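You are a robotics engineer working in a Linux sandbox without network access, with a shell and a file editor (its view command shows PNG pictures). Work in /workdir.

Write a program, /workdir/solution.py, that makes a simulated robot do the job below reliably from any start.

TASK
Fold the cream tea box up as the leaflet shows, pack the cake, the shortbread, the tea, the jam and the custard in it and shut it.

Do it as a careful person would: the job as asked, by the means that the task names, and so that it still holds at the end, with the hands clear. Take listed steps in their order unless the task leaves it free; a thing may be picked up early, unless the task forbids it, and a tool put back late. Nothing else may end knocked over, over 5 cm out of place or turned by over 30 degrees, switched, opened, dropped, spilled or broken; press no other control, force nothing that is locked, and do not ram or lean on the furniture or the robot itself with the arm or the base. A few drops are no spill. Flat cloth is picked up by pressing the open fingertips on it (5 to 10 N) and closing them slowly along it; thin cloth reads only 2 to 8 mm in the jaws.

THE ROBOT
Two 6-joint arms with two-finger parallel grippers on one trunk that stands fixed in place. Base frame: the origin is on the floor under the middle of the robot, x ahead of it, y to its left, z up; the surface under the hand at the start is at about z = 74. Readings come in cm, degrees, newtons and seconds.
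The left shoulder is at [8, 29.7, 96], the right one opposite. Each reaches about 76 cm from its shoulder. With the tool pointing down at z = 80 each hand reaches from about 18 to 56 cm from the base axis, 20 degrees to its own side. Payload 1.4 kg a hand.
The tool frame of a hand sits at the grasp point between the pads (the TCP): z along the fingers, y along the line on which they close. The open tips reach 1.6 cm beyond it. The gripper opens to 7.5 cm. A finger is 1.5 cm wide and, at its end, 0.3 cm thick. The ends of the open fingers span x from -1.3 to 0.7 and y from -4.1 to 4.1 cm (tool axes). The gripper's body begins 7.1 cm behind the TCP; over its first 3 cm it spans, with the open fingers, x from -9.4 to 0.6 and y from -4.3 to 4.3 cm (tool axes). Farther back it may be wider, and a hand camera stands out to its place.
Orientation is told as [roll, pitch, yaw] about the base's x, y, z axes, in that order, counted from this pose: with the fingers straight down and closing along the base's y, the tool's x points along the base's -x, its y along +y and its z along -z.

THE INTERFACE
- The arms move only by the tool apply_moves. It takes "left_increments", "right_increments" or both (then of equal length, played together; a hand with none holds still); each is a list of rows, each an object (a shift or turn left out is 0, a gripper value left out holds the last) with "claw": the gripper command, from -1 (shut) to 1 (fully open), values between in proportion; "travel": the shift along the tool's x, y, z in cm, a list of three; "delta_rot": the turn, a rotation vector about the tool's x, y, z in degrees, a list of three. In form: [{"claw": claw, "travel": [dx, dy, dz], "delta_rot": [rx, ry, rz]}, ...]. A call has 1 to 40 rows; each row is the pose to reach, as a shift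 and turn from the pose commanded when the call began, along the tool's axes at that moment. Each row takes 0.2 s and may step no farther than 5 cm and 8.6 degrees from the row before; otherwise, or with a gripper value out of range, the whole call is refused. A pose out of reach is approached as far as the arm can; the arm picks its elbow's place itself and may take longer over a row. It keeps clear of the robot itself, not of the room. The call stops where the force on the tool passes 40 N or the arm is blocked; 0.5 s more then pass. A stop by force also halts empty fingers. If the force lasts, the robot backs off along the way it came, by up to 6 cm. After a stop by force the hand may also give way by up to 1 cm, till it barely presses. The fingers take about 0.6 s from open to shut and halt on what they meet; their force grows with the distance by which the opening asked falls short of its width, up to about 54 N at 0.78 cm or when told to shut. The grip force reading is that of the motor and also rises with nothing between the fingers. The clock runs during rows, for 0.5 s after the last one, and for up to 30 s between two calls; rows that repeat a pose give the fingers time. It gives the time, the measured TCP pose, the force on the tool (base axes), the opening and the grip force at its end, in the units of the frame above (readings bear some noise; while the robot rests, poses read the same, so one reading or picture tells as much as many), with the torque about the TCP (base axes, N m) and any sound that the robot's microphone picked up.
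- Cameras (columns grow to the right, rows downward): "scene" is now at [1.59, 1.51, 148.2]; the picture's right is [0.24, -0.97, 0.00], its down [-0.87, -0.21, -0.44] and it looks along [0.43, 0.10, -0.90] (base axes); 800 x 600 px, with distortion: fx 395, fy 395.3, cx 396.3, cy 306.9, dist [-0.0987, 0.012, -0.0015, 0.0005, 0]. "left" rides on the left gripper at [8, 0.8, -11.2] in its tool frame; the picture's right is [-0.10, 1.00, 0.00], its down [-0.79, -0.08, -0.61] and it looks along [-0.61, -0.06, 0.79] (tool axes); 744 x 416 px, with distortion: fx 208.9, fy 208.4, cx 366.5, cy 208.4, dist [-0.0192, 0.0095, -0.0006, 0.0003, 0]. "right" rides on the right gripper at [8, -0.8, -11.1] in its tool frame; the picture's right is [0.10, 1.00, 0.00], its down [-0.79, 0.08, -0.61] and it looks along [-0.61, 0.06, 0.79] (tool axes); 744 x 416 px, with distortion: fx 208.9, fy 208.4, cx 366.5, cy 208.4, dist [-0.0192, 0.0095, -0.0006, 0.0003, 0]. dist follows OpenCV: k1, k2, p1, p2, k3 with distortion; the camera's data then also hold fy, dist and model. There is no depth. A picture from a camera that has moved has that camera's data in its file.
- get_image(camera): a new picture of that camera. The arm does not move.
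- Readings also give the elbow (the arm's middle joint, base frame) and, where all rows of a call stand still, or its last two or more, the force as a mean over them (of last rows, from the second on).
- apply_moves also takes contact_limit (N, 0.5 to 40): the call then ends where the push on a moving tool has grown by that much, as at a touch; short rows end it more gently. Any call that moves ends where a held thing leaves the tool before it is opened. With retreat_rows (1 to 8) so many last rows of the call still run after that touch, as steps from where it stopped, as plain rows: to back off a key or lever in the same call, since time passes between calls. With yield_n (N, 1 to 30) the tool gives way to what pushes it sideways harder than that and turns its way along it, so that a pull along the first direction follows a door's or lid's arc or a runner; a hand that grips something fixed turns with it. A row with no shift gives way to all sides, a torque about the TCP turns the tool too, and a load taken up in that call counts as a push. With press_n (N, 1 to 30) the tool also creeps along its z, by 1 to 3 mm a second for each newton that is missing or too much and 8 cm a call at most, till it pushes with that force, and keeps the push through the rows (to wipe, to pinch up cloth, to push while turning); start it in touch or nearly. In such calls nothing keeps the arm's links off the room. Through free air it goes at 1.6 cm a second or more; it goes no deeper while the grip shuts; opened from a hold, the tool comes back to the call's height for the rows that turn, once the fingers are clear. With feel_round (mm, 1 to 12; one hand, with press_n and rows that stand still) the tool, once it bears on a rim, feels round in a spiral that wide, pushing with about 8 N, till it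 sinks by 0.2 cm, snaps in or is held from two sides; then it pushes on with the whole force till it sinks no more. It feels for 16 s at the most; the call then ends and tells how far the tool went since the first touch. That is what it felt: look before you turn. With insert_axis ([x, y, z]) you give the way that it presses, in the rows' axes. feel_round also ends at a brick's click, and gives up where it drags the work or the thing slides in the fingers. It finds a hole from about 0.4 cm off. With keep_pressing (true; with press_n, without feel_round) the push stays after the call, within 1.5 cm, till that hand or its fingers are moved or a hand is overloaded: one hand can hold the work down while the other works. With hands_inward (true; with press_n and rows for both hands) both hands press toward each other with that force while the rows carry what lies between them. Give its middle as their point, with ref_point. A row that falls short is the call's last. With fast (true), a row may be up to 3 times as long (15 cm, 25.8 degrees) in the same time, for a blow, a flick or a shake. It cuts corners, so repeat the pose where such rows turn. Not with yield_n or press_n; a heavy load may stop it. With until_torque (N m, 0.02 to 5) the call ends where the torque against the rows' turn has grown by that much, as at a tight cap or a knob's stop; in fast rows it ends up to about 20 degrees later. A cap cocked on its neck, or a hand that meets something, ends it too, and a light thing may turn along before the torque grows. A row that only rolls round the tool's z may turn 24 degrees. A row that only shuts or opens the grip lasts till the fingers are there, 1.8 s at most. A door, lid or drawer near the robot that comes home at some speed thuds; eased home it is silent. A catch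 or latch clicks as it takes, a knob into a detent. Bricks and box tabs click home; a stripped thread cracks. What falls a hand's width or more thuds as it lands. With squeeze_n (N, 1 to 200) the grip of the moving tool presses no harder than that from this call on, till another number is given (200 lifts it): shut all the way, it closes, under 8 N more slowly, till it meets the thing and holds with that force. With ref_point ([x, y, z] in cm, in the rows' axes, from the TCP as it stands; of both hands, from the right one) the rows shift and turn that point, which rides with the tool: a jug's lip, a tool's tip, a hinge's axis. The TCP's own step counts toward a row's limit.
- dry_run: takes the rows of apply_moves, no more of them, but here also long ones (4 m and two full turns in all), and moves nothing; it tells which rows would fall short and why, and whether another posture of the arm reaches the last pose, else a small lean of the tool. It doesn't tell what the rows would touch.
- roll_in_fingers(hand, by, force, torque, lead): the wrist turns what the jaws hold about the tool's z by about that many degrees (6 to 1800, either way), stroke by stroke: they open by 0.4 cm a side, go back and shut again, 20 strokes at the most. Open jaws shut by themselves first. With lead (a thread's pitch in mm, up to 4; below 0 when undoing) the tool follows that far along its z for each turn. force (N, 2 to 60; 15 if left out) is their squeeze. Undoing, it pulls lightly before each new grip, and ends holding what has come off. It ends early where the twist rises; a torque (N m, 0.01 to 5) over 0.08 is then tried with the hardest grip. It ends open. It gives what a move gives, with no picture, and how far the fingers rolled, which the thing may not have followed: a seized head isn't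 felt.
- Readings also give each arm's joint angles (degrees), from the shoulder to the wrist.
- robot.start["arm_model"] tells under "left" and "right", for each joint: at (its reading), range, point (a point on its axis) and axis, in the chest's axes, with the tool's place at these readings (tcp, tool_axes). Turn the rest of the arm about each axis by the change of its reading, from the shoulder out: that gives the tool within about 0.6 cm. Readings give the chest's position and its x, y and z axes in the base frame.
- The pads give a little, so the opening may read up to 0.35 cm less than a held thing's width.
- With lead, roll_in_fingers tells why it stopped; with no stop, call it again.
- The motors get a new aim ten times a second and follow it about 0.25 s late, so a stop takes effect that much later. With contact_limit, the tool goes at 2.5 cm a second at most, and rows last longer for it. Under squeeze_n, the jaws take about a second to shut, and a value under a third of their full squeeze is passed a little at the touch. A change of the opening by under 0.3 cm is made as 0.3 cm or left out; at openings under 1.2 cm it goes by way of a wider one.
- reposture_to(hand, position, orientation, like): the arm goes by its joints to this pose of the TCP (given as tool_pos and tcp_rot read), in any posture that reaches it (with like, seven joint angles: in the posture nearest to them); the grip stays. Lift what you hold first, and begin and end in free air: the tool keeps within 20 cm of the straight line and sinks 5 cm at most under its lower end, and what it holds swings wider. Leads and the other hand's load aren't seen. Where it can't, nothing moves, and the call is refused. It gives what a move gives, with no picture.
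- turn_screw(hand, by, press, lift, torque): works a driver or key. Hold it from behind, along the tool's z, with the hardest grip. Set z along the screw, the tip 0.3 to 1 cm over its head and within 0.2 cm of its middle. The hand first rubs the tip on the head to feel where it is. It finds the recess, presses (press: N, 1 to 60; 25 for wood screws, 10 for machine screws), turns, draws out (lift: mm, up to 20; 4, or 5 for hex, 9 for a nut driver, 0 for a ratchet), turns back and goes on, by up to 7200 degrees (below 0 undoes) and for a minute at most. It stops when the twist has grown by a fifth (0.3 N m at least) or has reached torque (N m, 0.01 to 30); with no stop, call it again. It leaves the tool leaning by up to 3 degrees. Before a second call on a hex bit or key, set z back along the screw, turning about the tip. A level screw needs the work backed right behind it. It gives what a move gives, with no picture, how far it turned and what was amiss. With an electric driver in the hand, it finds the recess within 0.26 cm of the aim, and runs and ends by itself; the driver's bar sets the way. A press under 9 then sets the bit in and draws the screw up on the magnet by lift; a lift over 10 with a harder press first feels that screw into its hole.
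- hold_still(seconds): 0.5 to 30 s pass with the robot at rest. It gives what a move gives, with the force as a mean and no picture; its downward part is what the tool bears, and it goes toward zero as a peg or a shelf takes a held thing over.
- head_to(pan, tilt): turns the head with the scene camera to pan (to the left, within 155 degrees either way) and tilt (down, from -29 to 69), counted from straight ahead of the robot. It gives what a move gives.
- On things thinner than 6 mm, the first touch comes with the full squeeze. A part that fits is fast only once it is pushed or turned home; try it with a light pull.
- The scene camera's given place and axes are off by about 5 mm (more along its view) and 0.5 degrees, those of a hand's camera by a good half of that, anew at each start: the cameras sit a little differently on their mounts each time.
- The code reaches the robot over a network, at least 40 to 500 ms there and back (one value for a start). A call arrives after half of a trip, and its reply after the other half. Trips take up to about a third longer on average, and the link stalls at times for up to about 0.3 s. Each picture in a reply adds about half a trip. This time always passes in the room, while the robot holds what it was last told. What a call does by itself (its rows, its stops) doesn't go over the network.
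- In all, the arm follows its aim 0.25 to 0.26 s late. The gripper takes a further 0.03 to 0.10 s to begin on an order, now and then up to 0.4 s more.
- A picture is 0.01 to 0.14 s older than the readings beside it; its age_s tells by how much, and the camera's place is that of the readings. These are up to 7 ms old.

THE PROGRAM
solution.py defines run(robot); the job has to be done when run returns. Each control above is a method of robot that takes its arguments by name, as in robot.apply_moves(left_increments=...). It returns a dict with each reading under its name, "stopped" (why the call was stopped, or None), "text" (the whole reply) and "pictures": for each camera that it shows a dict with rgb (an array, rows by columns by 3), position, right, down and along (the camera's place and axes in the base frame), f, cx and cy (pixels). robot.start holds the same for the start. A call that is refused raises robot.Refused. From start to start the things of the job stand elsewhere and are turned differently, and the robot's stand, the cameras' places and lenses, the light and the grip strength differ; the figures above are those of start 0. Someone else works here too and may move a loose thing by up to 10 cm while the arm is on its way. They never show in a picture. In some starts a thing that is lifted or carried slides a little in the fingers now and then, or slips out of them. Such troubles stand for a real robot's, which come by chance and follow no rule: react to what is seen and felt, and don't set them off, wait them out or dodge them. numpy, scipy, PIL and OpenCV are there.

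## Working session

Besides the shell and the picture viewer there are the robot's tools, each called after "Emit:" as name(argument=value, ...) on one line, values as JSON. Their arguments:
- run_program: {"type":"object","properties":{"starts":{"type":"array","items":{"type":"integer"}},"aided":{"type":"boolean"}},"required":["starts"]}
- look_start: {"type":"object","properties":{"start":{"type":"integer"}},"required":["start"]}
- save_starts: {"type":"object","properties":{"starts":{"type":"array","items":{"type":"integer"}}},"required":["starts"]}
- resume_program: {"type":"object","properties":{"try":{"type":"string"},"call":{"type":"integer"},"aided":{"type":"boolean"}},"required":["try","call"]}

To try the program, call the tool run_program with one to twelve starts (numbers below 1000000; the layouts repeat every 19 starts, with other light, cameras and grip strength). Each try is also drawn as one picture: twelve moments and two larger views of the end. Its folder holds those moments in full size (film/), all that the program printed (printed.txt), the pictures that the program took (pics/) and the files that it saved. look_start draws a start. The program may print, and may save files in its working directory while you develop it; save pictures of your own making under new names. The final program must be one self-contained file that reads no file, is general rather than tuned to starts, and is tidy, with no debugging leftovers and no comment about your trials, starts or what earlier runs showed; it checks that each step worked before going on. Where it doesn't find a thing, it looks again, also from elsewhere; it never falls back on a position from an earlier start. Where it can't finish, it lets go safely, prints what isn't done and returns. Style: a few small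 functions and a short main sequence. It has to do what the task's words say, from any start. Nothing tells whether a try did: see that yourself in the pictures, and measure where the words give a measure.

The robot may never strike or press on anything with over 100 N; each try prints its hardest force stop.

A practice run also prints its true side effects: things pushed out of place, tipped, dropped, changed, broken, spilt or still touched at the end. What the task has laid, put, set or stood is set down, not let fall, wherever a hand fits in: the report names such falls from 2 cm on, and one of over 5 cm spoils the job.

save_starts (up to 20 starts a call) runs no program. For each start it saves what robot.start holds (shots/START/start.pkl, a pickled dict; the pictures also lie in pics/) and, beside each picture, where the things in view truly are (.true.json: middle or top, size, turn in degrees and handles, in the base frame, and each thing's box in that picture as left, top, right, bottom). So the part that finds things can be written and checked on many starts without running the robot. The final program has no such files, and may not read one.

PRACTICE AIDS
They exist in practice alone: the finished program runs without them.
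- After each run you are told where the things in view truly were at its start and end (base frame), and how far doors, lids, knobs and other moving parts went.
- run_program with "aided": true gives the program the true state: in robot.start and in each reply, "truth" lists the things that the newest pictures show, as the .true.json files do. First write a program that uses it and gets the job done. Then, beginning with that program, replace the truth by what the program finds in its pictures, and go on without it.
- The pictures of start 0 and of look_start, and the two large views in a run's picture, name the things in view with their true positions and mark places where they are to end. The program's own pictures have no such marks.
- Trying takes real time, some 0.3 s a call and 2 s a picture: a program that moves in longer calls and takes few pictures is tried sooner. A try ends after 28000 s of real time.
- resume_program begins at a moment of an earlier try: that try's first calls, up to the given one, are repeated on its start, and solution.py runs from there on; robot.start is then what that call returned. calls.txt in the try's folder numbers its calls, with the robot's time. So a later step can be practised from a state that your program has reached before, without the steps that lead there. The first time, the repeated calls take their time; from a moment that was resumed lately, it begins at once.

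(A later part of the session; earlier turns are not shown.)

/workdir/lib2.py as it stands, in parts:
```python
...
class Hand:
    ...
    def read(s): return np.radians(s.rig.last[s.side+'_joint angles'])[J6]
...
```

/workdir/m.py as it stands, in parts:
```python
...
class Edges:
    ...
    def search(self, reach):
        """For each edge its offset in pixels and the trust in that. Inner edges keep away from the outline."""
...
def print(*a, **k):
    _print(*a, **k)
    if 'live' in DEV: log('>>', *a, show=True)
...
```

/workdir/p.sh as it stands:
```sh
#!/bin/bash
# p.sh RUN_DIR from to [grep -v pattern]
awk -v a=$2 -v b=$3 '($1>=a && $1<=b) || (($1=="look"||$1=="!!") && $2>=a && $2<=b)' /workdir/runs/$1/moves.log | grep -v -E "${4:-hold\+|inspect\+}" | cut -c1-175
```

```bash
cd /workdir; ./p.sh 077_start19 625 830 | head -130
```

```text
625 put+23 l aim [3.7 -3.3 7.8] tips [3.6 -0.6 6.8] [3.5 -5.5 6.7] F [-0. 0. -3.] w 4.86 0.0 |
631 close_look+4 l aim [-6.4 20.1 4.3] tips [-5.4 23.7 4.2] [-6.9 16.4 4.1] F [1. -0. 0.] w 7.49 0.1 |
632 close_look+4 l aim [-6.4 20.1 4.3] tips [-5.5 23.9 4.2] [-7. 16.5 4.2] F [1. -1. -2.] w 7.49 0.1 |
635 pick+7 l aim [-6.8 20.4 3.9] tips [-6.3 24. 4.] [-7.2 16.6 4.1] F [4. -2. -2.] w 7.49 0.1 |
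636 pick+8 l aim [-6.8 20.4 1.9] tips [-6.7 24.4 2.] [-7.6 16.9 2.] F [-0. -1. 2.] w 7.49 0.0 |
637 pick+8 l aim [-6.8 20.4 0.4] tips [-6.3 24.1 0.4] [-7.3 16.7 0.4] F [-0. -0. 2.] w 7.49 0.0 |
638 pick+12 l aim [-6.8 20.4 0.4] tips [-6.5 22.2 0.2] [-7. 18.7 0.2] F [-0. 1. 3.] w 3.57 6.6 | sho [29.7 20.7 75.] 
639 put+10 l aim [-6.8 20.4 6.7] tips [-5.8 21.9 6.6] [-6.3 18.3 6.6] F [0. 1. -3.] w 3.57 6.9 | sho [30.3 20.3 81.3] tilt1
 !! 640 put+12 stopped in row 4 (left hand): the held thing left the tool
642 let_go+7 l aim [-4. 12.5 12.] tips [-3.8 13. 11.8] [-3.8 11.5 11.9] F [-0. -0. -3.] w 1.48 0.2 | sho [32.7 12. 75.] 
643 let_go+7 r aim [-12.6 -48.6 24.] tips [-13.1 -46.1 24.2] [-13. -50.6 24.2] F [-0. 2. -1.] w 4.52 0.1 |
644 park+2 l aim [-4. 12.5 18.] tips [-3.5 12.9 17.9] [-3.6 11.4 17.9] F [1. -0. -2.] w 1.48 0.1 |
 look 650 0.79 [35.8 0. -2.] err [-0.1 0.1 0.5]
654 close_look+4 l aim [-3.5 12. 4.9] tips [-3.2 15.4 3.4] [-3.7 8.4 6.1] F [5. -2. -1.] w 7.49 0.1 |
657 pick+7 l aim [-3.4 12. 4.6] tips [-3.2 14.3 3.7] [-3.6 9.8 5.5] F [-1. -1. 1.] w 4.9 0.1 |
658 pick+8 l aim [-3.4 12. 2.6] tips [-3.6 14.4 1.6] [-3.9 9.9 3.3] F [0. -1. 2.] w 4.9 0.1 |
659 pick+8 l aim [-3.4 12. 1.1] tips [-3.3 14.2 0.2] [-3.7 9.6 1.9] F [-0. -0. 2.] w 4.9 0.1 |
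660 pick+12 l aim [-3.4 12. 1.1] tips [-3.1 13.7 0.2] [-3.4 10.1 1.6] F [-2. 1. 4.] w 3.8 6.1 |
 !! 661 put+10 stopped in row 2 (left hand): the held thing left the tool
662 put+10 l aim [-3.4 12. 4.7] tips [-2.8 12.6 4.7] [-3. 11.1 5.3] F [1. 1. -2.] w 1.63 0.1 |
663 put+12 l aim [-3.4 12. 4.7] tips [-2.9 11.8 5.] F [3. -0. -2.] w 0.0 24.3 |
666 put+12 l aim [13.6 30.3 4.7] tips [13.6 30. 4.9] F [-8. -2. 1.] w 0.0 24.2 |
667 put+12 l aim [13.6 30.3 4.7] tips [13.5 30.2 4.5] F [6. 2. -1.] w 0.0 23.6 |
668 put+12 l aim [13.6 30.3 4.7] tips [13.6 30.3 4.4] F [7. 3. -0.] w 0.0 24.0 |
669 put+12 l aim [13.6 30.3 4.7] tips [13.5 30.3 4.5] F [5. 2. -2.] w 0.0 24.1 |
670 let_go+7 l aim [13.6 30.3 12.] tips [13.7 31. 11.4] [13.7 29.7 11.9] F [1. 1. -2.] w 1.48 0.0 |
671 let_go+7 r aim [-12.6 -48.6 24.] tips [-13.1 -45.5 24.2] [-12.9 -51.5 24.3] F [2. -1. 0.] w 6.0 0.0 |
675 close_look+4 l aim [-3.5 12.1 4.9] tips [-2.8 15.4 3.5] [-3.6 8.4 6.2] F [3. -0. 0.] w 7.49 0.0 |
676 close_look+4 l aim [-3.5 12.1 4.9] tips [-3. 15.5 3.5] [-3.7 8.5 6.2] F [3. -3. -3.] w 7.49 0.0 |
679 pick+8 l aim [-3.4 12.1 2.6] tips [-3.3 14.4 1.7] [-3.8 9.9 3.5] F [0. -1. 3.] w 4.9 0.0 |
680 pick+8 l aim [-3.4 12.1 1.1] tips [-3.2 14.4 0.2] [-3.7 9.8 1.9] F [0. -0. 2.] w 4.9 0.1 |
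681 pick+12 l aim [-3.4 12.1 1.1] tips [-3.3 11.6 1.6] F [-0. 0. 5.] w 0.11 3.7 | [35.7 -0.6 -1.] sho [32.4 10.1 75.] 
682 let_go+7 l aim [-3.4 12.1 12.] tips [-2.9 12.6 11.7] [-3. 11.2 12.3] F [-0. 1. -2.] w 1.56 0.0 |
683 let_go+7 r aim [-12.6 -48.6 24.] tips [-13.2 -44.7 24.2] [-13. -52.2 24.2] F [0. 1. -1.] w 7.49 0.1 |
687 close_look+4 l aim [-3.8 10. 4.9] tips [-3.1 13.3 3.5] [-3.6 6.3 6.2] F [-4. 1. 1.] w 7.49 0.1 |
688 close_look+4 l aim [-3.8 10. 4.9] tips [-3.4 13.3 3.6] [-3.8 6.3 6.3] F [3. -1. 0.] w 7.49 0.0 |
689 close_look+4 l aim [-3.8 10. 4.9] tips [-3.7 13.5 3.5] [-4.1 6.5 6.1] F [3. -2. -2.] w 7.49 0.0 |
692 pick+8 l aim [-3.8 9.8 2.6] tips [-3.6 11.6 3.2] [-3.8 7.1 5.1] F [-1. 4. 12.] w 4.86 0.0 | [35.7 -0.9 -1.] front:90 cak [39.4 -3.9 75.5] 
693 pick+8 l aim [-3.8 9.8 1.1] tips [-3.5 10.2 2.6] [-3.7 5.9 4.9] F [-1. 6. 23.] w 4.9 2.6 | [36. -2.1 0.] cak [39.8 -5. 75.5] 
694 let_go+7 l aim [-3.8 9.8 12.] tips [-3.4 12.9 9.5] [-3.7 6.9 11.6] F [-1. 0. -2.] w 6.35 0.0 | [36. -2.8 0.] front:90 cak [39.8 -5.6 75.5] 
695 let_go+7 r aim [-12.6 -48.6 24.] tips [-13.2 -44.7 24.2] [-13. -52.2 24.2] F [-0. -0. 0.] w 7.49 0.1 |
699 close_look+4 l aim [-3.8 9.8 4.9] tips [-3.4 13.2 3.4] [-3.9 6.4 6.] F [-2. 0. 2.] w 7.26 0.1 |
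702 pick+8 l aim [-3.8 9.8 2.6] tips [-3.8 12.2 1.7] [-4.3 7.7 3.4] F [1. -0. 3.] w 4.86 0.0 |
703 pick+8 l aim [-3.8 9.8 1.1] tips [-3.6 12.1 0.1] [-4.1 7.6 1.9] F [1. 2. 2.] w 4.86 0.0 |
704 pick+12 l aim [-3.8 9.8 1.1] tips [-3.5 11.6 0.2] [-3.9 8.1 1.5] F [-1. 2. 4.] w 3.84 6.9 |
705 put+10 l aim [-3.8 9.8 4.7] tips [-2.9 11.4 4.] [-3.3 7.9 5.4] F [1. 1. -3.] w 3.84 7.1 | sho [32.9 10. 78.8] tilt1
707 put+12 l aim [13.6 30.3 4.7] tips [13.6 31.7 3.9] [13.6 28.1 5.3] F [-8. -1. 1.] w 3.84 7.0 | sho [50.2 29.6 78.9] tilt1
708 put+12 l aim [13.6 30.3 4.7] tips [13.7 31.9 4.] [13.7 28.3 5.4] F [4. 1. -0.] w 3.84 6.8 |
709 put+18 l aim [13.6 30.3 4.1] tips [13.6 32.1 3.3] [13.6 28.5 4.7] F [-1. 0. 1.] w 3.84 6.3 | sho [50.2 29.7 78.3] tilt1
710 put+18 l aim [13.6 30.3 2.7] tips [13.5 32.1 1.8] [13.6 28.5 3.2] F [-0. 1. 1.] w 3.84 6.6 | sho [50.2 29.7 76.8] tilt1
711 put+18 l aim [13.6 30.3 1.6] tips [13.6 32.1 0.8] [13.6 28.5 2.1] F [-1. 1. 1.] w 3.84 6.5 | sho [50.2 29.7 75.7] tilt1
712 put+18 l aim [13.6 30.3 0.8] tips [13.5 32. 0.] [13.5 28.5 1.4] F [-1. 0. 2.] w 3.84 7.0 | sho [50.2 29.7 75.] tilt1
713 put+22 l aim [13.6 30.3 0.9] tips [13.5 32.5 -0.] [13.6 28.1 1.6] F [-1. -1. 1.] w 4.71 0.0 |
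714 put+23 l aim [13.6 30.3 5.7] tips [13. 32.4 4.] [13.1 28. 5.7] F [-1. -1. -3.] w 4.71 0.2 |
718 close_look+4 l aim [13.8 30.1 4.2] tips [14.2 33.9 4.1] [13.9 26.5 4.1] F [-10. 1. 1.] w 7.49 0.1 |
719 close_look+4 l aim [13.8 30.1 4.3] tips [14.1 34. 4.2] [13.8 26.5 4.2] F [6. -0. -1.] w 7.49 0.0 |
722 pick+7 l aim [13.4 30.4 3.9] tips [13.5 34.3 4.] [13.5 26.8 4.] F [7. -1. -1.] w 7.49 0.1 |
723 pick+8 l aim [13.4 30.4 1.9] tips [13.8 34.3 2.7] [13.9 26.8 2.7] F [0. 0. 2.] w 7.49 0.1 |
724 pick+8 l aim [13.4 30.4 0.4] tips [13.3 34.2 0.3] [13.2 26.7 0.3] F [-2. -1. 2.] w 7.49 0.0 |
725 pick+12 l aim [13.4 30.4 0.4] tips [13.3 32.2 0.1] [13.3 28.7 0.1] F [-5. 1. 2.] w 3.57 7.0 |
726 put+10 l aim [13.4 30.4 6.6] tips [13.7 32.3 6.1] [13.7 28.8 6.1] F [0. -0. -2.] w 3.57 6.9 | sho [50.6 29.9 81.] tilt1
728 put+12 l aim [-4.1 12.5 6.6] tips [-4.2 14.4 6.5] [-4.2 10.8 6.5] F [-0. 0. -2.] w 3.53 6.0 | sho [32.1 12.7 81.] tilt1
729 put+15 l aim [-4.1 -3.3 6.6] tips [-3.8 -1.6 6.9] [-3.8 -5.1 6.9] F [-4. 4. -0.] w 3.53 6.3 | sho [32.4 -3. 81.3] tilt2
730 put+18 l aim [-4.1 -3.3 3.6] tips [-4.3 -1.3 3.4] [-4.3 -4.8 3.4] F [1. 1. 1.] w 3.53 6.3 | sho [31.9 -2.5 77.9] tilt2
731 put+18 l aim [-4.1 -3.3 2.2] tips [-4.2 -1.4 2.1] [-4.2 -5. 2.1] F [-0. 0. 2.] w 3.53 6.4 | sho [32.1 -2.7 76.6] tilt1
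732 put+18 l aim [-4.1 -3.3 1.1] tips [-4.1 -1.6 0.9] [-4.1 -5.1 0.9] F [1. 1. 1.] w 3.53 6.2 | sho [32.2 -2.8 75.4] tilt1
733 put+18 l aim [-4.1 -3.3 0.3] tips [-4. -1.7 0.8] [-4. -5.2 0.8] F [2. -0. 6.] w 3.57 6.2 |
734 put+22 l aim [-4.1 -3.3 0.4] tips [-4.1 -1.3 0.6] [-4.1 -5.7 0.7] F [-0. 0. 1.] w 4.45 0.0 |
735 put+23 l aim [-4.1 -3.3 7.6] tips [-4.1 -1. 7.2] [-4.1 -5.4 7.1] F [-1. 2. -2.] w 4.45 0.2 |
741 close_look+4 l aim [3.7 28.6 4.3] tips [7.4 30. 4.1] [0.6 27.2 4.] F [5. -1. -2.] w 7.45 0.0 |
742 close_look+4 l aim [3.7 28.6 4.3] tips [7.3 30.1 4.1] [0.4 27.2 4.1] F [1. 0. -3.] w 7.45 0.0 |
745 pick+7 l aim [3.9 29.1 4.] tips [7.3 30.5 4.] [0.5 27.6 4.] F [-3. 1. 1.] w 7.45 0.0 |
746 pick+8 l aim [3.9 29.1 1.9] tips [7.1 30.5 1.9] [0.2 27.6 2.] F [1. -1. 2.] w 7.45 0.2 |
747 pick+8 l aim [3.9 29.1 0.4] tips [7.4 30.5 0.4] [0.5 27.6 0.4] F [1. -0. 2.] w 7.45 0.1 |
748 pick+12 l aim [3.9 29.1 0.4] tips [6.4 30. 0.3] [1.9 28.1 0.3] F [0. -0. 4.] w 4.94 7.5 |
749 put+10 l aim [3.9 29.1 6.8] tips [6.4 30. 6.8] [1.8 28. 6.8] F [-1. 0. -2.] w 4.94 4.9 | tea [40.6 28.5 81.2] 
751 put+15 l aim [-5.3 2.5 6.8] tips [-5.1 4.8 6.9] [-5.2 -0.1 6.9] F [-4. 3. 0.] w 4.94 4.8 | tea [30.9 2.8 81.3] tilt1
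752 put+18 l aim [-5.3 2.5 3.8] tips [-5.3 4.9 5.3] [-5.2 -0.2 5.3] F [-1. 1. 10.] w 5.13 6.0 | tea [30.7 2.8 80.2] tilt8
753 put+18 l aim [-5.3 2.5 2.4] tips [-5.2 4.9 5.2] [-5.1 -0.2 5.3] F [1. -1. 25.] w 5.13 5.9 |
754 put+18 l aim [-5.3 2.5 1.3] tips [-5.4 5. 5.] [-5.4 -0.1 5.] F [2. -1. 30.] w 5.13 6.1 |
755 put+18 l aim [-5.3 2.5 0.5] tips [-5.5 5.2 4.7] [-5.5 0.1 4.7] F [0. -2. 34.] w 5.13 5.9 |
756 put+22 l aim [-5.3 2.5 0.6] tips [-5.4 5.1 4.8] [-5.4 -0.9 5.] F [-0. 0. 31.] w 6.0 0.0 | back:15 tea [30.4 2. 76.8] tilt90
757 put+23 l aim [-5.3 2.5 7.8] tips [-5.7 5.9 6.3] [-5.7 -0.1 6.3] F [-1. 1. -2.] w 6.0 0.0 |
 look 764 0.82 [36. -2.8 0.] err [-0. 0.2 0.9]
770 close_look+4 l aim [-4.8 3.8 7.4] tips [-5.5 7.6 8.7] [-3.8 0.8 6.] F [-2. 5. -0.] w 7.49 0.0 |
771 close_look+4 l aim [-4.8 3.8 7.4] tips [-5.6 7.5 8.8] [-4. 0.7 6.] F [-3. 3. -2.] w 7.49 0.2 |
772 close_look+4 l aim [-4.8 3.8 7.4] tips [-5.3 7. 9.] [-3.7 0.2 6.4] F [-1. 2. -1.] w 7.49 0.0 |
773 close_look+4 l aim [-4.8 3.8 7.4] tips [-5.6 7.2 8.7] [-4. 0.4 6.] F [3. -3. -1.] w 7.49 0.1 |
776 pick+7 l aim [-4.2 6.2 6.6] tips [-1.1 4.4 6.2] [-6.7 7.1 7.1] F [1. -1. -2.] w 6.27 0.0 |
777 pick+7 l aim [-4.2 6.2 6.6] tips [-1.3 4.7 6.1] [-6.9 7.4 7.1] F [4. -5. -1.] w 6.27 0.0 |
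778 pick+8 l aim [-4.2 6.2 2.6] tips [-1.4 4.7 4.6] [-7. 7.3 5.5] F [1. -2. 12.] w 6.27 0.9 |
779 pick+8 l aim [-4.2 6.2 1.1] tips [-1.3 4.8 4.4] [-6.9 7.4 5.3] F [-1. -1. 26.] w 6.31 0.8 | top:91 inner:88
780 let_go+7 l aim [-4.2 6.2 12.] tips [-0.8 4.6 9.6] [-7.5 7.7 10.9] F [1. 1. -3.] w 7.49 0.1 | top:92 inner:87
781 let_go+7 r aim [-14.8 -45.2 24.] tips [-15.3 -41.4 24.3] [-15.4 -48.9 24.3] F [-0. -0. 1.] w 7.49 0.1 |
 look 788 0.80 [36. -2.7 0.] err [-0. 0.1 0.8]
796 pick+7 l aim [-3.7 6.1 6.5] tips [-1.2 4.1 6.] [-6.2 8. 6.7] F [2. -3. -2.] w 6.31 0.1 |
797 pick+8 l aim [-3.7 6.1 2.5] tips [-1.4 3.9 4.9] [-6.3 7.8 5.5] F [-1. 1. 13.] w 6.31 0.4 |
798 pick+8 l aim [-3.7 6.1 1.] tips [-1.3 4.1 4.6] [-6.3 8. 5.2] F [-3. -3. 28.] w 6.31 1.0 |
799 let_go+7 l aim [-3.7 6.1 12.] tips [-0.9 3.8 9.8] [-6.7 8.4 10.7] F [-0. -1. -3.] w 7.49 0.1 |
800 let_go+7 r aim [-14.7 -45.3 24.] tips [-15.2 -41.4 24.3] [-15.3 -48.9 24.3] F [1. 0. 0.] w 7.49 0.1 |
 look 807 0.83 [36. -2.7 0.] err [-0. 0.1 0.7]
813 close_look+4 l aim [-4.6 3.6 7.3] tips [-1.1 4.5 6.1] [-8.2 2.9 8.] F [-3. 2. 1.] w 7.49 0.0 |
816 pick+8 l aim [-6.4 1.6 2.9] tips [-3.7 1.9 3.1] [-9.6 1.7 5.4] F [-0. 1. 7.] w 6.31 0.9 | RS:90
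817 pick+8 l aim [-6.4 1.6 1.4] tips [-3.9 1.9 2.7] [-9.7 1.7 5.2] F [1. 0. 15.] w 6.35 1.3 | TILT 2 z 74.4 cak [39.7 -5.6 75.9] tilt2
818 let_go+7 l aim [-7. 2.4 12.] tips [-3.1 2.3 9.] [-10. 2.2 11.8] F [0. -1. -2.] w 7.49 0.0 | [35.6 -2.6 1.] cak [39.4 -5.4 75.5] sho [31.8 -2.8 75.3] tea [30. 2.1 76.8] til
819 let_go+7 r aim [-14.6 -45.3 24.] tips [-15.2 -41.5 24.3] [-15.2 -49. 24.3] F [-1. 2. -0.] w 7.49 0.2 |
827 close_look+4 l aim [-1.4 42. 4.3] tips [-1.1 45.6 4.1] [-1.2 38.1 4.1] F [-3. 0. 1.] w 7.49 0.1 |
828 close_look+4 l aim [-1.4 42. 4.3] tips [-1.1 45.7 4.3] [-1.1 38.2 4.3] F [-2. -0. 0.] w 7.49 0.0 |
829 close_look+4 l aim [-1.4 42. 4.3] tips [-1.3 45.8 4.3] [-1.4 38.3 4.3] F [1. 1. -1.] w 7.49 0.0 |
```

```bash
cd /workdir; ./p.sh 077_start19 872 935 | head -70
```

```text
 look 875 0.82 [35.6 -2.9 1.] err [-0.1 0.1 0.9]
877 swing_lid+9 l aim [0. 8.8 3.6] tips [0.2 8.5 3.8] F [-5. 1. 2.] w 0.0 41.3 |
878 swing_lid+9 l aim [-0. 8.8 3.7] tips [0.3 8.6 3.7] F [-4. 1. 2.] w 0.0 41.1 |
879 swing_lid+9 l aim [-0. 8.8 3.7] tips [0. 8.8 3.6] F [-5. 1. 1.] w 0.0 41.5 |
880 swing_lid+10 r aim [-15.1 -44.8 24.] tips [-15.6 -40.9 24.3] [-15.8 -48.4 24.3] F [-1. 0. -0.] w 7.49 0.0 |
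883 swing_lid+11 r aim [0. -7.1 12.9] tips [-0.3 -7.1 12.7] F [1. -2. 2.] w 0.0 41.5 | [35.5 -2.3 2.] back:87 lid:9 cak [39.3 -5.1 75.5] sho [31.7 -2.6 75.3] tea [29.9 2.3 76.
884 swing_lid+13 r aim [0. -3.4 11.2] tips [0. -3.8 11.1] F [-5. -4. 2.] w 0.0 40.9 | [35.5 -2.3 1.] back:91 lid:32
885 swing_lid+14 r aim [0. -2.4 10.1] tips [0. -2.5 10.2] F [-0. -3. 3.] w 0.0 41.3 | lid:45
886 swing_lid+14 r aim [0. -1.8 9.3] tips [-0.1 -1.7 9.3] F [-1. -3. 3.] w 0.0 40.8 | lid:55
887 swing_lid+14 r aim [0. -1.4 8.6] tips [0. -1.3 8.6] F [-5. -3. 2.] w 0.0 41.0 | lid:62
888 tuck_flap+10 l aim [0. 5.7 13.2] tips [0.1 8.2 12.9] [-0.1 2. 13.4] F [-5. 4. -1.] w 6.19 0.1 | LBE:101
889 tuck_flap+11 l aim [0. 6.2 11.8] tips [-0.3 9.4 11.] [-0.2 3.8 11.6] F [5. -4. 1.] w 5.59 0.1 | [35.5 -2.1 1.]
890 tuck_flap+11 l aim [0. 6.2 11.8] tips [0. 8.9 11.4] [0. 3.4 12.2] F [6. -4. -0.] w 5.59 0.0 | jam [35.5 1. 76.1] tilt42
891 tuck_flap+12 l aim [0. 6.2 10.2] tips [-0.1 8.7 10.1] [-0. 4.5 10.8] F [3. -3. 1.] w 4.29 0.4 | lid:67 flap:55
892 tuck_flap+13 r aim [-0. -9.7 4.1] tips [-0.3 -9.3 4.1] F [0. -0. 2.] w 0.0 41.2 | flap:57 LBE:98
893 tuck_flap+14 r aim [-0. -9.7 4.2] tips [0.4 -9.4 4.2] F [-4. 0. 1.] w 0.0 41.6 |
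894 tuck_flap+14 r aim [-0. -9.6 4.2] tips [0.1 -9.6 4.1] F [-1. 2. 1.] w 0.0 41.3 |
895 tuck_flap+15 r aim [0. -7.9 4.3] tips [0. -7.4 4.4] F [-4. -1. 1.] w 0.0 41.8 |
896 tuck_flap+16 l aim [-0. 5.8 10.1] tips [-0.1 7.9 9.5] [-0.1 4.2 10.8] F [4. -2. 1.] w 3.91 1.0 | back:89 lid:68 flap:75
897 tuck_flap+16 l aim [-0. 5.4 9.9] tips [-0.2 7.5 8.5] [-0.1 4.5 10.3] F [5. 0. 0.] w 3.46 0.9 | back:87 lid:73 flap:86 RBE:100
898 tuck_flap+16 l aim [-0. 5.1 9.8] tips [-0.1 6.7 8.7] [-0. 4.3 10.8] F [1. 3. 2.] w 3.15 1.2 | flap:100 LBE:90 RBE:90
899 tuck_flap+16 l aim [-0. 4.8 9.8] tips [0. 5.9 9.] [0. 4.1 10.9] F [-1. 4. 4.] w 2.62 0.8 | back:85 lid:71 flap:116
900 tuck_flap+16 l aim [-0. 5.3 8.1] tips [0. 5.8 7.5] [0. 4.3 9.7] F [0. 4. 3.] w 2.7 1.6 | lid:75 flap:120
901 tuck_flap+16 l aim [-0. 5.6 6.7] tips [0. 5.8 6.5] [0. 4.4 8.9] F [1. 2. 5.] w 2.81 2.7 | lid:78 flap:124
902 tuck_flap+18 l aim [-0. 5.6 6.4] tips [0.1 5.7 6.7] [0.1 3.5 8.4] F [-2. 5. 8.] w 2.81 2.4 | [35.5 -2.3 1.] flap:129
903 tuck_flap+18 l aim [-0. 5.9 6.] tips [0.1 6.3 7.5] [0. 3.2 8.4] F [-2. 5. 11.] w 3.23 5.8 | flap:126
904 tuck_flap+18 l aim [-0. 6.7 5.7] tips [0.1 7.5 7.6] [0. 2.7 8.2] F [-2. 5. 16.] w 4.86 0.1 |
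905 tuck_flap+18 l aim [-0. 7.1 5.1] tips [0.1 7.6 7.] [0.1 2.8 8.1] F [2. 1. 17.] w 4.86 0.5 | back:87
906 tuck_flap+21 l aim [-0. 7.1 12.] tips [-0.5 9.2 9.8] [-0.5 4.4 10.5] F [0. -1. -3.] w 4.86 0.1 | [35.3 -1.8 1.] lid:70 flap:88 cak [39.2 -4.6 75.5] sho [31.6 -2.1 75.3] te
907 tuck_flap+22 r aim [-0. -11.2 8.1] tips [0.1 -11.2 7.8] F [-0. 0. -3.] w 0.0 41.7 | flap:84
 look 911 0.81 [35.3 -1.8 1.] err [-0. 0. 0.8] back:88?/47 lid:70?/44 RBE:90?/102
913 swing_lid+9 l aim [0. 8.8 3.6] tips [0.3 8.7 3.7] F [-3. 1. 2.] w 0.0 38.3 | back:47
914 swing_lid+9 l aim [0. 8.8 3.7] tips [0.3 8.6 3.8] F [3. 1. 0.] w 0.0 37.6 |
915 swing_lid+9 l aim [-0. 8.8 3.7] tips [-0.6 8.9 3.4] F [1. 0. -1.] w 0.0 38.7 |
916 swing_lid+9 l aim [-0. 8.8 3.7] tips [-0.3 8.8 3.6] F [-1. 1. -2.] w 0.0 37.9 |
918 swing_lid+11 r aim [-0. -7.1 12.9] tips [-0.2 -6.9 12.8] F [-3. -1. 2.] w 0.0 41.5 | back:62 lid:53
919 swing_lid+13 r aim [-0. -3.4 11.2] tips [0. -3.9 12.1] F [-5. -7. 6.] w 0.0 41.7 | [35.5 -1.2 1.] back:71 lid:56 LW:94 RW:94 cak [39.3 -4. 75.5] sho [31.7 -1.4 75.3] tea [
920 swing_lid+14 r aim [-0. -2.4 10.1] tips [0.2 -1.9 11.7] F [-2. -4. 10.] w 0.0 41.5 | [35.7 -0.3 2.] front:90 back:76 cak [39.5 -3.1 75.5] sho [31.9 -0.7 75.3] tea [30. 4.1
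921 swing_lid+14 r aim [-0. -1.8 9.3] tips [0.2 -0.9 11.1] F [-2. -8. 15.] w 0.0 41.4 | back:81 RW:96
922 swing_lid+14 r aim [-0. -1.4 8.6] tips [0.2 -0.5 10.8] F [-2. -8. 17.] w 0.0 41.9 | back:83 lid:58 LW:95
923 tuck_flap+10 l aim [0. 5.7 13.2] tips [0.3 8.1 13.1] [0.2 1.9 13.7] F [-4. 3. -1.] w 6.16 0.1 | back:87 lid:77 flap:82 LBE:96 RBE:96
924 tuck_flap+11 l aim [0. 6.2 11.8] tips [-0.5 9.8 11.1] [-0.4 4.1 11.6] F [5. -4. -0.] w 5.7 0.1 | front:90
925 tuck_flap+11 l aim [0. 6.2 11.8] tips [0.1 8.8 11.4] [0.1 3.1 12.2] F [6. -4. 0.] w 5.7 0.0 |
926 tuck_flap+12 l aim [0. 6.2 10.2] tips [-0.1 8.3 9.9] [-0.1 4.1 10.7] F [1. -2. 1.] w 4.29 0.1 |
927 tuck_flap+13 r aim [-0. -9.7 4.1] tips [-1.2 -9.6 2.5] F [1. -1. 2.] w 0.0 41.6 | lid:70
928 tuck_flap+14 r aim [-0. -9.7 4.2] tips [-0.2 -9.5 3.2] F [-0. 1. -3.] w 0.0 41.8 |
929 tuck_flap+14 r aim [-0. -9.7 4.2] tips [-0. -9.8 4.] F [-1. 0. -4.] w 0.0 42.2 |
930 tuck_flap+15 r aim [-0. -7.9 4.3] tips [0.2 -7.4 4.6] F [1. 1. -3.] w 0.0 41.8 |
931 tuck_flap+16 l aim [0. 5.8 10.1] tips [-0.2 7.7 9.7] [-0.2 4. 11.] F [3. -2. -0.] w 3.91 0.4 | flap:89 LBE:93 RBE:94
932 tuck_flap+16 l aim [0. 5.4 9.9] tips [-0.2 7. 9.] [-0.2 4.2 10.8] F [4. -2. -1.] w 3.31 0.4 | [35.7 -0.6 2.] flap:105
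933 tuck_flap+16 l aim [0. 5.1 9.8] tips [-0.2 6.2 9.] [-0.2 4. 11.] F [1. 0. 3.] w 3.0 0.4 | flap:119
934 tuck_flap+16 l aim [0. 4.8 9.8] tips [-0. 5.7 8.8] [-0. 3.9 10.9] F [-0. 1. 3.] w 2.74 0.9 | back:85 flap:128
935 tuck_flap+16 l aim [-0. 5.3 8.1] tips [0. 6. 7.3] [-0. 4.5 9.5] F [0. 2. 4.] w 2.74 1.7 | lid:75 sho [31.9 -1. 75.3] jam [35.6 2.4 76.1] tilt42 cus [40.7 2.4 75.5] 
```

```bash
cd /workdir; ./p.sh 077_start23 505 600 | head -90
```

```text
505 crease_over+25 r aim [-2. -28.8 8.1] tips [-1.3 -26.6 8.] [-1.3 -29.6 8.] F [-0. 0. -2.] w 2.99 0.1 | flap:57
 look 508 0.81 [38.3 -3.3 -2.] err [0.4 1. 1.7] flap:57?/60
514 pry+11 r aim [-10.8 -24.3 0.2] tips [-15. -24.3 -0.1] [-7.5 -24.3 0.] F [-2. 0. 24.] w 7.48 0.0 |
515 pry+12 r aim [-10.4 -24.3 0.2] tips [-14.1 -24.4 -0.1] [-7.9 -24.4 -0.] F [-4. 2. 20.] w 6.15 0.0 |
516 pry+14 r aim [-9.6 -24.3 2.] tips [-10.6 -24.3 2.1] [-7.8 -24.3 0.3] F [-0. 1. 13.] w 3.33 0.2 |
517 pry+16 r aim [-10.7 -24.3 0.2] tips [-15.6 -24.3 0.1] [-8.1 -24.3 0.] F [-0. 0. 14.] w 7.48 0.1 |
518 pry+17 r aim [-10.7 -24.3 8.] tips [-13.4 -23.8 8.1] [-6. -23.8 8.6] F [-0. 1. -2.] w 7.51 0.1 |
 look 521 0.87 [38.2 -3.1 -2.] err [0.4 1. 1.5] flap:57/65 RW:0/1
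523 pry+11 r aim [-10.7 -24.3 1.4] tips [-13.7 -24.1 1.2] [-6.2 -24.1 1.7] F [-2. 1. -1.] w 7.51 0.1 |
524 pry+11 r aim [-10.7 -24.3 1.4] tips [-14.2 -24.1 1.4] [-6.7 -24.1 1.8] F [3. 1. -2.] w 7.51 0.1 |
525 pry+11 r aim [-10.7 -24.3 1.4] tips [-14.6 -24.3 1.3] [-7.1 -24.3 1.5] F [-3. -1. -0.] w 7.51 0.1 |
526 pry+11 r aim [-10.7 -24.3 0.2] tips [-15.2 -24.4 -0.] [-7.7 -24.4 0.] F [-2. 1. 22.] w 7.48 0.0 |
527 pry+12 r aim [-10.4 -24.3 0.2] tips [-13.9 -24.5 -0.1] [-7.8 -24.5 0.] F [-4. 3. 21.] w 6.15 0.0 |
528 pry+14 r aim [-9.6 -24.3 2.] tips [-10.3 -24.4 2.1] [-7.7 -24.4 0.3] F [-1. -1. 13.] w 3.16 0.0 |
529 pry+16 r aim [-10.7 -24.3 0.2] tips [-15.5 -24.5 0.1] [-8. -24.4 0.] F [1. 1. 15.] w 7.48 0.1 |
530 pry+17 r aim [-10.7 -24.3 8.] tips [-13.7 -23.8 8.3] [-6.2 -23.9 8.7] F [1. -1. -2.] w 7.48 0.0 |
 look 533 0.84 [38.2 -3.1 -2.] err [0.4 1. 1.5] flap:57/66 RW:0/3
535 pry+11 r aim [-10.7 -24.3 1.4] tips [-13.9 -24.1 1.5] [-6.4 -24.1 1.9] F [-0. 1. -2.] w 7.48 0.1 |
536 pry+11 r aim [-10.7 -24.3 1.4] tips [-14. -24.1 1.3] [-6.5 -24.1 1.6] F [-3. -0. 2.] w 7.48 0.1 |
537 pry+11 r aim [-10.7 -24.3 1.4] tips [-14.2 -24.1 1.3] [-6.7 -24.1 1.6] F [3. 0. -2.] w 7.48 0.1 |
538 pry+11 r aim [-10.7 -24.3 1.4] tips [-14.5 -24.3 1.4] [-7. -24.3 1.7] F [2. 0. -3.] w 7.48 0.1 |
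539 pry+11 r aim [-10.7 -24.3 0.2] tips [-15.1 -24.5 -0.1] [-7.6 -24.5 -0.] F [-3. 3. 24.] w 7.45 0.1 |
540 pry+12 r aim [-10.4 -24.3 0.2] tips [-14. -24.5 -0.] [-7.8 -24.5 0.] F [-5. 3. 20.] w 6.15 0.1 |
541 pry+14 r aim [-9.6 -24.3 1.9] tips [-10.5 -24.4 2.1] [-7.8 -24.4 0.3] F [-1. 1. 13.] w 3.26 0.1 |
542 pry+16 r aim [-10.7 -24.3 0.2] tips [-15.5 -24.5 0.] [-8. -24.5 0.] F [-1. 0. 16.] w 7.48 0.1 |
543 pry+17 r aim [-10.7 -24.3 8.] tips [-13.6 -23.9 8.] [-6.1 -24. 8.5] F [1. -1. -2.] w 7.51 0.0 |
 look 546 0.84 [38.2 -3.1 -2.] err [0.4 0.9 1.3] flap:56/67 RW:0/4
548 pry+11 r aim [-10.7 -24.3 1.4] tips [-13.5 -24. 1.3] [-6. -23.9 1.7] F [-2. -1. 1.] w 7.51 0.0 |
549 pry+11 r aim [-10.7 -24.3 1.4] tips [-14.2 -24.2 1.3] [-6.7 -24.2 1.6] F [2. 1. -2.] w 7.51 0.1 |
550 pry+11 r aim [-10.7 -24.3 1.4] tips [-14.4 -24.2 1.3] [-6.9 -24.3 1.5] F [-3. -2. 1.] w 7.51 0.0 |
551 pry+11 r aim [-10.7 -24.3 0.2] tips [-15.2 -24.4 -0.1] [-7.7 -24.5 0.] F [-2. 1. 22.] w 7.48 0.1 |
552 pry+12 r aim [-10.4 -24.3 0.2] tips [-14. -24.5 -0.1] [-7.8 -24.5 -0.] F [-5. 4. 21.] w 6.15 0.0 |
553 pry+14 r aim [-9.7 -24.3 1.9] tips [-10.7 -24.5 2.3] [-7.7 -24.4 0.4] F [-1. 0. 12.] w 3.6 0.1 | RW:7
554 pry+16 r aim [-10.7 -24.3 0.2] tips [-15.5 -24.4 0.1] [-8. -24.4 0.] F [0. 0. 13.] w 7.45 0.1 |
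555 pry+17 r aim [-10.7 -24.3 8.] tips [-13.5 -24. 8.1] [-6.1 -24.1 8.6] F [1. 0. -1.] w 7.48 0.1 |
 look 558 0.84 [38.2 -3.1 -2.] err [0.4 0.9 1.2] flap:56/66 RW:7/11
560 crease_over+8 r aim [-11. -24.3 2.3] tips [-14.2 -24.1 2.1] [-6.7 -24.1 2.3] F [-2. -1. 1.] w 7.48 0.1 |
561 crease_over+8 r aim [-11. -24.3 2.3] tips [-14.2 -24.2 2.2] [-6.8 -24.2 2.3] F [-2. -1. -2.] w 7.48 0.1 |
562 crease_over+8 r aim [-11. -24.3 2.3] tips [-14.3 -24.1 2.3] [-6.9 -24.1 2.4] F [-1. -0. -3.] w 7.48 0.0 |
563 crease_over+8 r aim [-11. -24.3 2.3] tips [-14.7 -24.2 2.4] [-7.3 -24.2 2.4] F [2. 2. -2.] w 7.48 0.1 |
564 crease_over+9 r aim [-11. -24.3 0.4] tips [-15.3 -24.5 0.4] [-7.8 -24.5 0.2] F [-0. 0. 2.] w 7.48 0.0 |
565 crease_over+14 r aim [-8.2 -24.3 3.2] tips [-8. -23.7 3.9] [-3.1 -23.6 4.3] F [-4. -0. 1.] w 4.96 0.1 | [38.2 -3.2 -1.]
566 crease_over+19 r aim [-7.9 -24.3 3.3] tips [-8.8 -24.2 3.] [-5.8 -24.2 3.1] F [-1. 0. 0.] w 2.96 0.0 |
567 crease_over+19 r aim [-7.3 -24.3 3.2] tips [-8.2 -24.2 3.1] [-5.3 -24.2 3.2] F [-3. 1. 2.] w 2.96 0.1 |
568 crease_over+19 r aim [-6.7 -24.3 3.1] tips [-7.8 -24.2 3.] [-4.9 -24.2 3.] F [-4. 1. 1.] w 2.96 0.0 |
569 crease_over+19 r aim [-6.2 -24.3 2.9] tips [-7.5 -24.3 2.6] [-4.5 -24.3 2.6] F [-4. -0. 1.] w 2.96 0.1 |
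570 crease_over+19 r aim [-5.7 -24.3 2.5] tips [-7.3 -24.3 2.4] [-4.4 -24.3 2.3] F [-3. -1. 1.] w 2.96 0.1 |
571 crease_over+19 r aim [-5.3 -24.3 2.1] tips [-6.8 -24.2 1.9] [-3.9 -24.2 1.9] F [-5. 0. 2.] w 2.96 0.1 |
572 crease_over+19 r aim [-5. -24.3 1.6] tips [-6.6 -24.2 1.4] [-3.7 -24.2 1.4] F [-3. -0. 1.] w 2.96 0.1 |
573 crease_over+19 r aim [-4.8 -24.3 1.2] tips [-6.4 -24.3 1.1] [-3.5 -24.3 1.1] F [-4. 0. 0.] w 2.96 0.0 |
574 crease_over+23 r aim [-4.8 -24.3 1.2] tips [-6.2 -24.3 1.1] [-3.2 -24.3 1.1] F [-3. -0. 1.] w 2.96 0.0 |
576 crease_over+25 r aim [-9.2 -24.3 8.2] tips [-10.4 -24.2 8.5] [-7.5 -24.3 8.5] F [1. -2. -2.] w 2.96 0.0 |
 look 579 0.81 [38.2 -3.2 -1.] err [0.3 0.9 1.4] flap:56/66 RW:8/12
581 crease_over+8 r aim [-11. -24.3 2.3] tips [-14.3 -24.1 2.1] [-6.8 -24.2 2.3] F [-0. -1. -1.] w 7.51 0.0 |
582 crease_over+8 r aim [-11. -24.3 2.3] tips [-14. -24. 2.4] [-6.5 -24. 2.6] F [0. -0. -4.] w 7.51 0.1 |
583 crease_over+8 r aim [-11. -24.3 2.3] tips [-14.6 -24.3 2.4] [-7. -24.2 2.4] F [-1. -1. 2.] w 7.51 0.0 |
584 crease_over+9 r aim [-11. -24.3 0.4] tips [-15.1 -24.4 0.4] [-7.6 -24.4 0.2] F [1. -0. 1.] w 7.51 0.0 |
585 crease_over+14 r aim [-8.2 -24.3 3.3] tips [-12.6 -24.4 3.3] [-7.6 -24.4 3.] F [-9. 0. 0.] w 5.03 2.6 | [38.1 -3.3 1.] lid:9 RW:23
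586 crease_over+19 r aim [-7.9 -24.3 3.3] tips [-6.5 -23.8 3.8] [-3.5 -23.8 4.] F [-3. 0. 2.] w 2.99 0.1 | lid:-0 RW:8
587 crease_over+19 r aim [-7.3 -24.3 3.2] tips [-7.3 -24.1 3.4] [-4.3 -24.1 3.5] F [-1. 0. 2.] w 2.99 0.0 |
588 crease_over+19 r aim [-6.7 -24.3 3.1] tips [-7.6 -24.2 3.] [-4.6 -24.2 3.1] F [-4. -0. 1.] w 2.99 0.0 |
589 crease_over+19 r aim [-6.7 -24.3 3.1] tips [-7.5 -24.1 3.1] [-4.5 -24.1 3.1] F [0. 1. -2.] w 2.99 0.1 |
590 crease_over+19 r aim [-6.7 -24.3 3.1] tips [-7.3 -24.1 3.1] [-4.3 -24.1 3.2] F [2. 1. -2.] w 2.99 0.1 |
591 crease_over+19 r aim [-6.2 -24.3 2.9] tips [-6.3 -23.9 2.7] [-3.3 -23.9 2.9] F [-4. 0. 2.] w 2.99 0.1 |
592 crease_over+19 r aim [-6.2 -24.3 2.9] tips [-5.9 -23.9 3.] [-2.9 -23.9 3.2] F [4. 2. -2.] w 2.99 0.1 |
593 crease_over+19 r aim [-6.2 -24.3 2.9] tips [-5.8 -23.8 2.8] [-2.9 -23.8 3.] F [0. -1. 1.] w 2.99 0.0 |
594 crease_over+19 r aim [-5.7 -24.3 2.5] tips [-6. -23.9 2.1] [-3. -23.9 2.2] F [-3. -0. 1.] w 2.99 0.0 |
595 crease_over+19 r aim [-5.7 -24.3 2.5] tips [-5.8 -23.8 2.4] [-2.8 -23.9 2.5] F [2. 1. -3.] w 2.99 0.1 |
596 crease_over+19 r aim [-5.7 -24.3 2.5] tips [-5.8 -24. 2.5] [-2.8 -24. 2.6] F [3. 1. -2.] w 2.99 0.1 |
597 crease_over+19 r aim [-5.3 -24.3 2.1] tips [-6.4 -24.2 1.6] [-3.4 -24.2 1.6] F [-3. 0. 0.] w 2.99 0.1 |
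598 crease_over+19 r aim [-5. -24.3 1.6] tips [-6.1 -24.2 1.2] [-3.1 -24.2 1.2] F [-4. 0. 1.] w 2.99 0.0 |
599 crease_over+19 r aim [-4.7 -24.3 0.9] tips [-6.6 -24.3 0.6] [-3.6 -24.4 0.6] F [-1. 0. 2.] w 2.99 0.1 |
600 crease_over+23 r aim [-4.7 -24.3 0.9] tips [-6.6 -24.4 0.6] [-3.7 -24.4 0.6] F [-2. -1. 0.] w 2.99 0.1 |
```

```bash
cd /workdir; cat > t28.py <<'EOF'
"""pry statistics"""
import sys,glob,re,numpy as np
E={'left side':(0,1,14.97),'right side':(0,-1,14.97),'flap':(1,-1,33.25),'right wing':(0,-1,13.7),'left wing':(0,1,13.7),'lift_front':(1,1,19.1)}
rows=[]
for d in sorted(sum([glob.glob(f'runs/{int(r):03d}_start*') for r in sys.argv[1:]],[])):
    L=open(d+'/moves.log').read().split('\n'); cur=None; ang=0
    for i,l in enumerate(L):
        if l.startswith('#'):
            cur=next((k for k in E if k in l),None); ang=0
        if cur and re.match(r'\d+ pry\+12',l):
            ax,s,edge=E[cur]
            def tips(l):
                v=[np.array(x.split(),float) for x in re.findall(r'\[([^\]]*)\]',l)[:3]]
                t=sorted(v[1:],key=lambda p:s*p[ax]); return v[0],t[0],t[1]
            try:
                a,inn,out=tips(l); w=float(re.search(r' w (\S+) (\S+)',L[i+1])[1]); g=float(re.search(r' w (\S+) (\S+)',l)[2]); g2=float(re.search(r' w (\S+) (\S+)',L[i+1])[2])
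            except Exception as e: continue
            nxt=next((m for m in L[i:] if m.startswith(' look')),'')
            key={'left side':'LS','right side':'RS','flap':'flap','right wing':'RW','left wing':'LW','lift_front':'top'}[cur]
            m=re.search(key+r':(-?\d+)',nxt); new=int(m[1]) if m else -1
            if ang<3: rows.append((cur,d[5:],round(s*out[ax]-edge,1),round(out[2]-inn[2],1),g,w,g2,new))
            ang=new
for k in E:
    print(k); print('   ','; '.join(f'{r[2]},{r[3]},g{r[4]:.0f}->{r[7]}' for r in sorted([r for r in rows if r[0]==k],key=lambda r:r[2])))
EOF
python3 t28.py 75 76 77
```

```text
left side
    -0.4,-0.2,g11->4; -0.3,-0.2,g17->2; -0.3,-0.2,g7->16; -0.3,-0.2,g15->17; -0.3,-0.3,g14->15; -0.3,-0.2,g13->16; -0.3,-0.3,g8->17; -0.3,-0.2,g14->11; -0.3,-0.2,g15->21; -0.2,-0.3,g11->3; -0.2,-0.3,g11->9; -0.2,-0.2,g12->6; -0.2,-0.3,g12->9; -0.2,-0.2,g11->20; -0.2,-0.3,g14->19; -0.2,-0.3,g14->11; -0.2,-0.2,g12->14; -0.1,-0.2,g15->21; -0.1,-0.3,g15->9; -0.1,-0.2,g12->17; -0.1,-0.3,g14->8
right side
    0.0,-0.1,g0->13; 0.0,-0.2,g1->16; 0.1,-0.1,g12->15; 0.1,-0.1,g3->16; 0.1,-0.2,g13->13; 0.1,-0.2,g2->10; 0.1,-0.2,g4->14; 0.1,-0.1,g11->13; 0.1,-0.2,g10->17; 0.1,-0.2,g0->8; 0.1,-0.1,g0->4; 0.2,-0.1,g3->16; 0.2,-0.1,g14->17; 0.2,-0.2,g4->14; 0.2,-0.1,g5->10; 0.2,-0.1,g6->14; 0.2,-0.2,g4->14; 0.2,-0.1,g5->5; 0.2,-0.1,g2->15; 0.3,-0.0,g1->16
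flap
    -0.1,-0.2,g8->1; -0.1,-0.3,g6->18; 0.0,-0.2,g8->18; -0.0,-0.2,g9->5; 0.0,-0.2,g13->20; 0.0,-0.2,g10->19; 0.0,-0.3,g14->20; -0.0,-0.2,g6->17; -0.0,-0.2,g10->6; -0.0,-0.2,g6->16; 0.0,-0.3,g10->15; -0.0,-0.3,g8->20; 0.0,-0.2,g13->19; -0.0,-0.2,g12->20; -0.0,-0.2,g10->10; 0.0,-0.2,g8->2; -0.0,-0.2,g2->2; -0.0,-0.3,g4->3; 0.0,-0.2,g13->20; -0.0,-0.3,g14->16; -0.0,-0.3,g13->21; 0.1,-0.2,g10->12
right wing
    0.1,-0.1,g8->9; 0.2,-0.1,g14->17; 0.2,-0.1,g9->13; 0.2,-0.2,g6->10; 0.2,-0.1,g0->0; 0.2,-0.1,g0->7; 0.2,-0.1,g0->0; 0.3,-0.1,g9->16; 0.3,-0.1,g8->14; 0.3,-0.1,g4->21; 0.3,-0.1,g0->0; 0.3,-0.1,g3->7; 0.3,-0.0,g0->0; 0.3,-0.1,g0->7; 0.3,-0.1,g14->19; 0.4,-0.1,g8->0; 0.4,-0.1,g17->13; 0.4,-0.1,g11->14; 0.4,-0.1,g8->8; 0.4,-0.2,g8->21; 0.4,-0.1,g10->0; 0.4,-0.1,g0->0; 0.4,-0.1,g0->0; 0.5,0.0,g12->6; 0.5,-0.1,g12->10; 0.5,-0.2,g8->10; 0.5,-0.1,g11->13
left wing
    -0.4,-0.2,g5->0; -0.2,-0.3,g13->6; -0.2,-0.2,g13->10; -0.2,-0.2,g10->3; -0.2,-0.2,g10->0; -0.2,-0.2,g14->5; -0.2,-0.2,g11->10; -0.1,-0.2,g17->15; -0.1,-0.3,g15->14; -0.1,-0.2,g11->3; -0.1,-0.2,g14->20; -0.1,-0.2,g13->20; -0.1,-0.2,g17->8; -0.1,-0.3,g10->6; -0.1,-0.2,g13->21; -0.1,-0.2,g16->8; -0.1,-0.2,g13->19; -0.1,-0.2,g14->8; 0.0,-0.2,g9->0; 0.0,-0.1,g12->13; 0.0,-0.2,g12->5
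lift_front
    0.0,-0.1,g0->-2; 0.0,-0.1,g6->0; 0.0,-0.2,g12->5; 0.0,-0.1,g7->5; 0.0,-0.2,g8->4; 0.0,-0.1,g2->1; 0.0,-0.2,g1->4; 0.0,-0.2,g8->5; 0.0,-0.1,g3->4; 0.1,-0.2,g11->4; 0.1,-0.1,g10->5; 0.1,-0.1,g1->2; 0.1,-0.2,g0->3; 0.1,-0.2,g11->4; 0.1,-0.2,g6->4; 0.1,-0.1,g8->4; 0.2,-0.2,g13->6; 0.2,-0.1,g11->4; 0.2,-0.1,g6->-1; 0.2,-0.2,g10->3; 0.2,-0.2,g12->4; 0.2,-0.2,g11->4; 0.2,-0.2,g10->4; 0.2,-0.1,g6->3; 0.3,-0.1,g2->2
```

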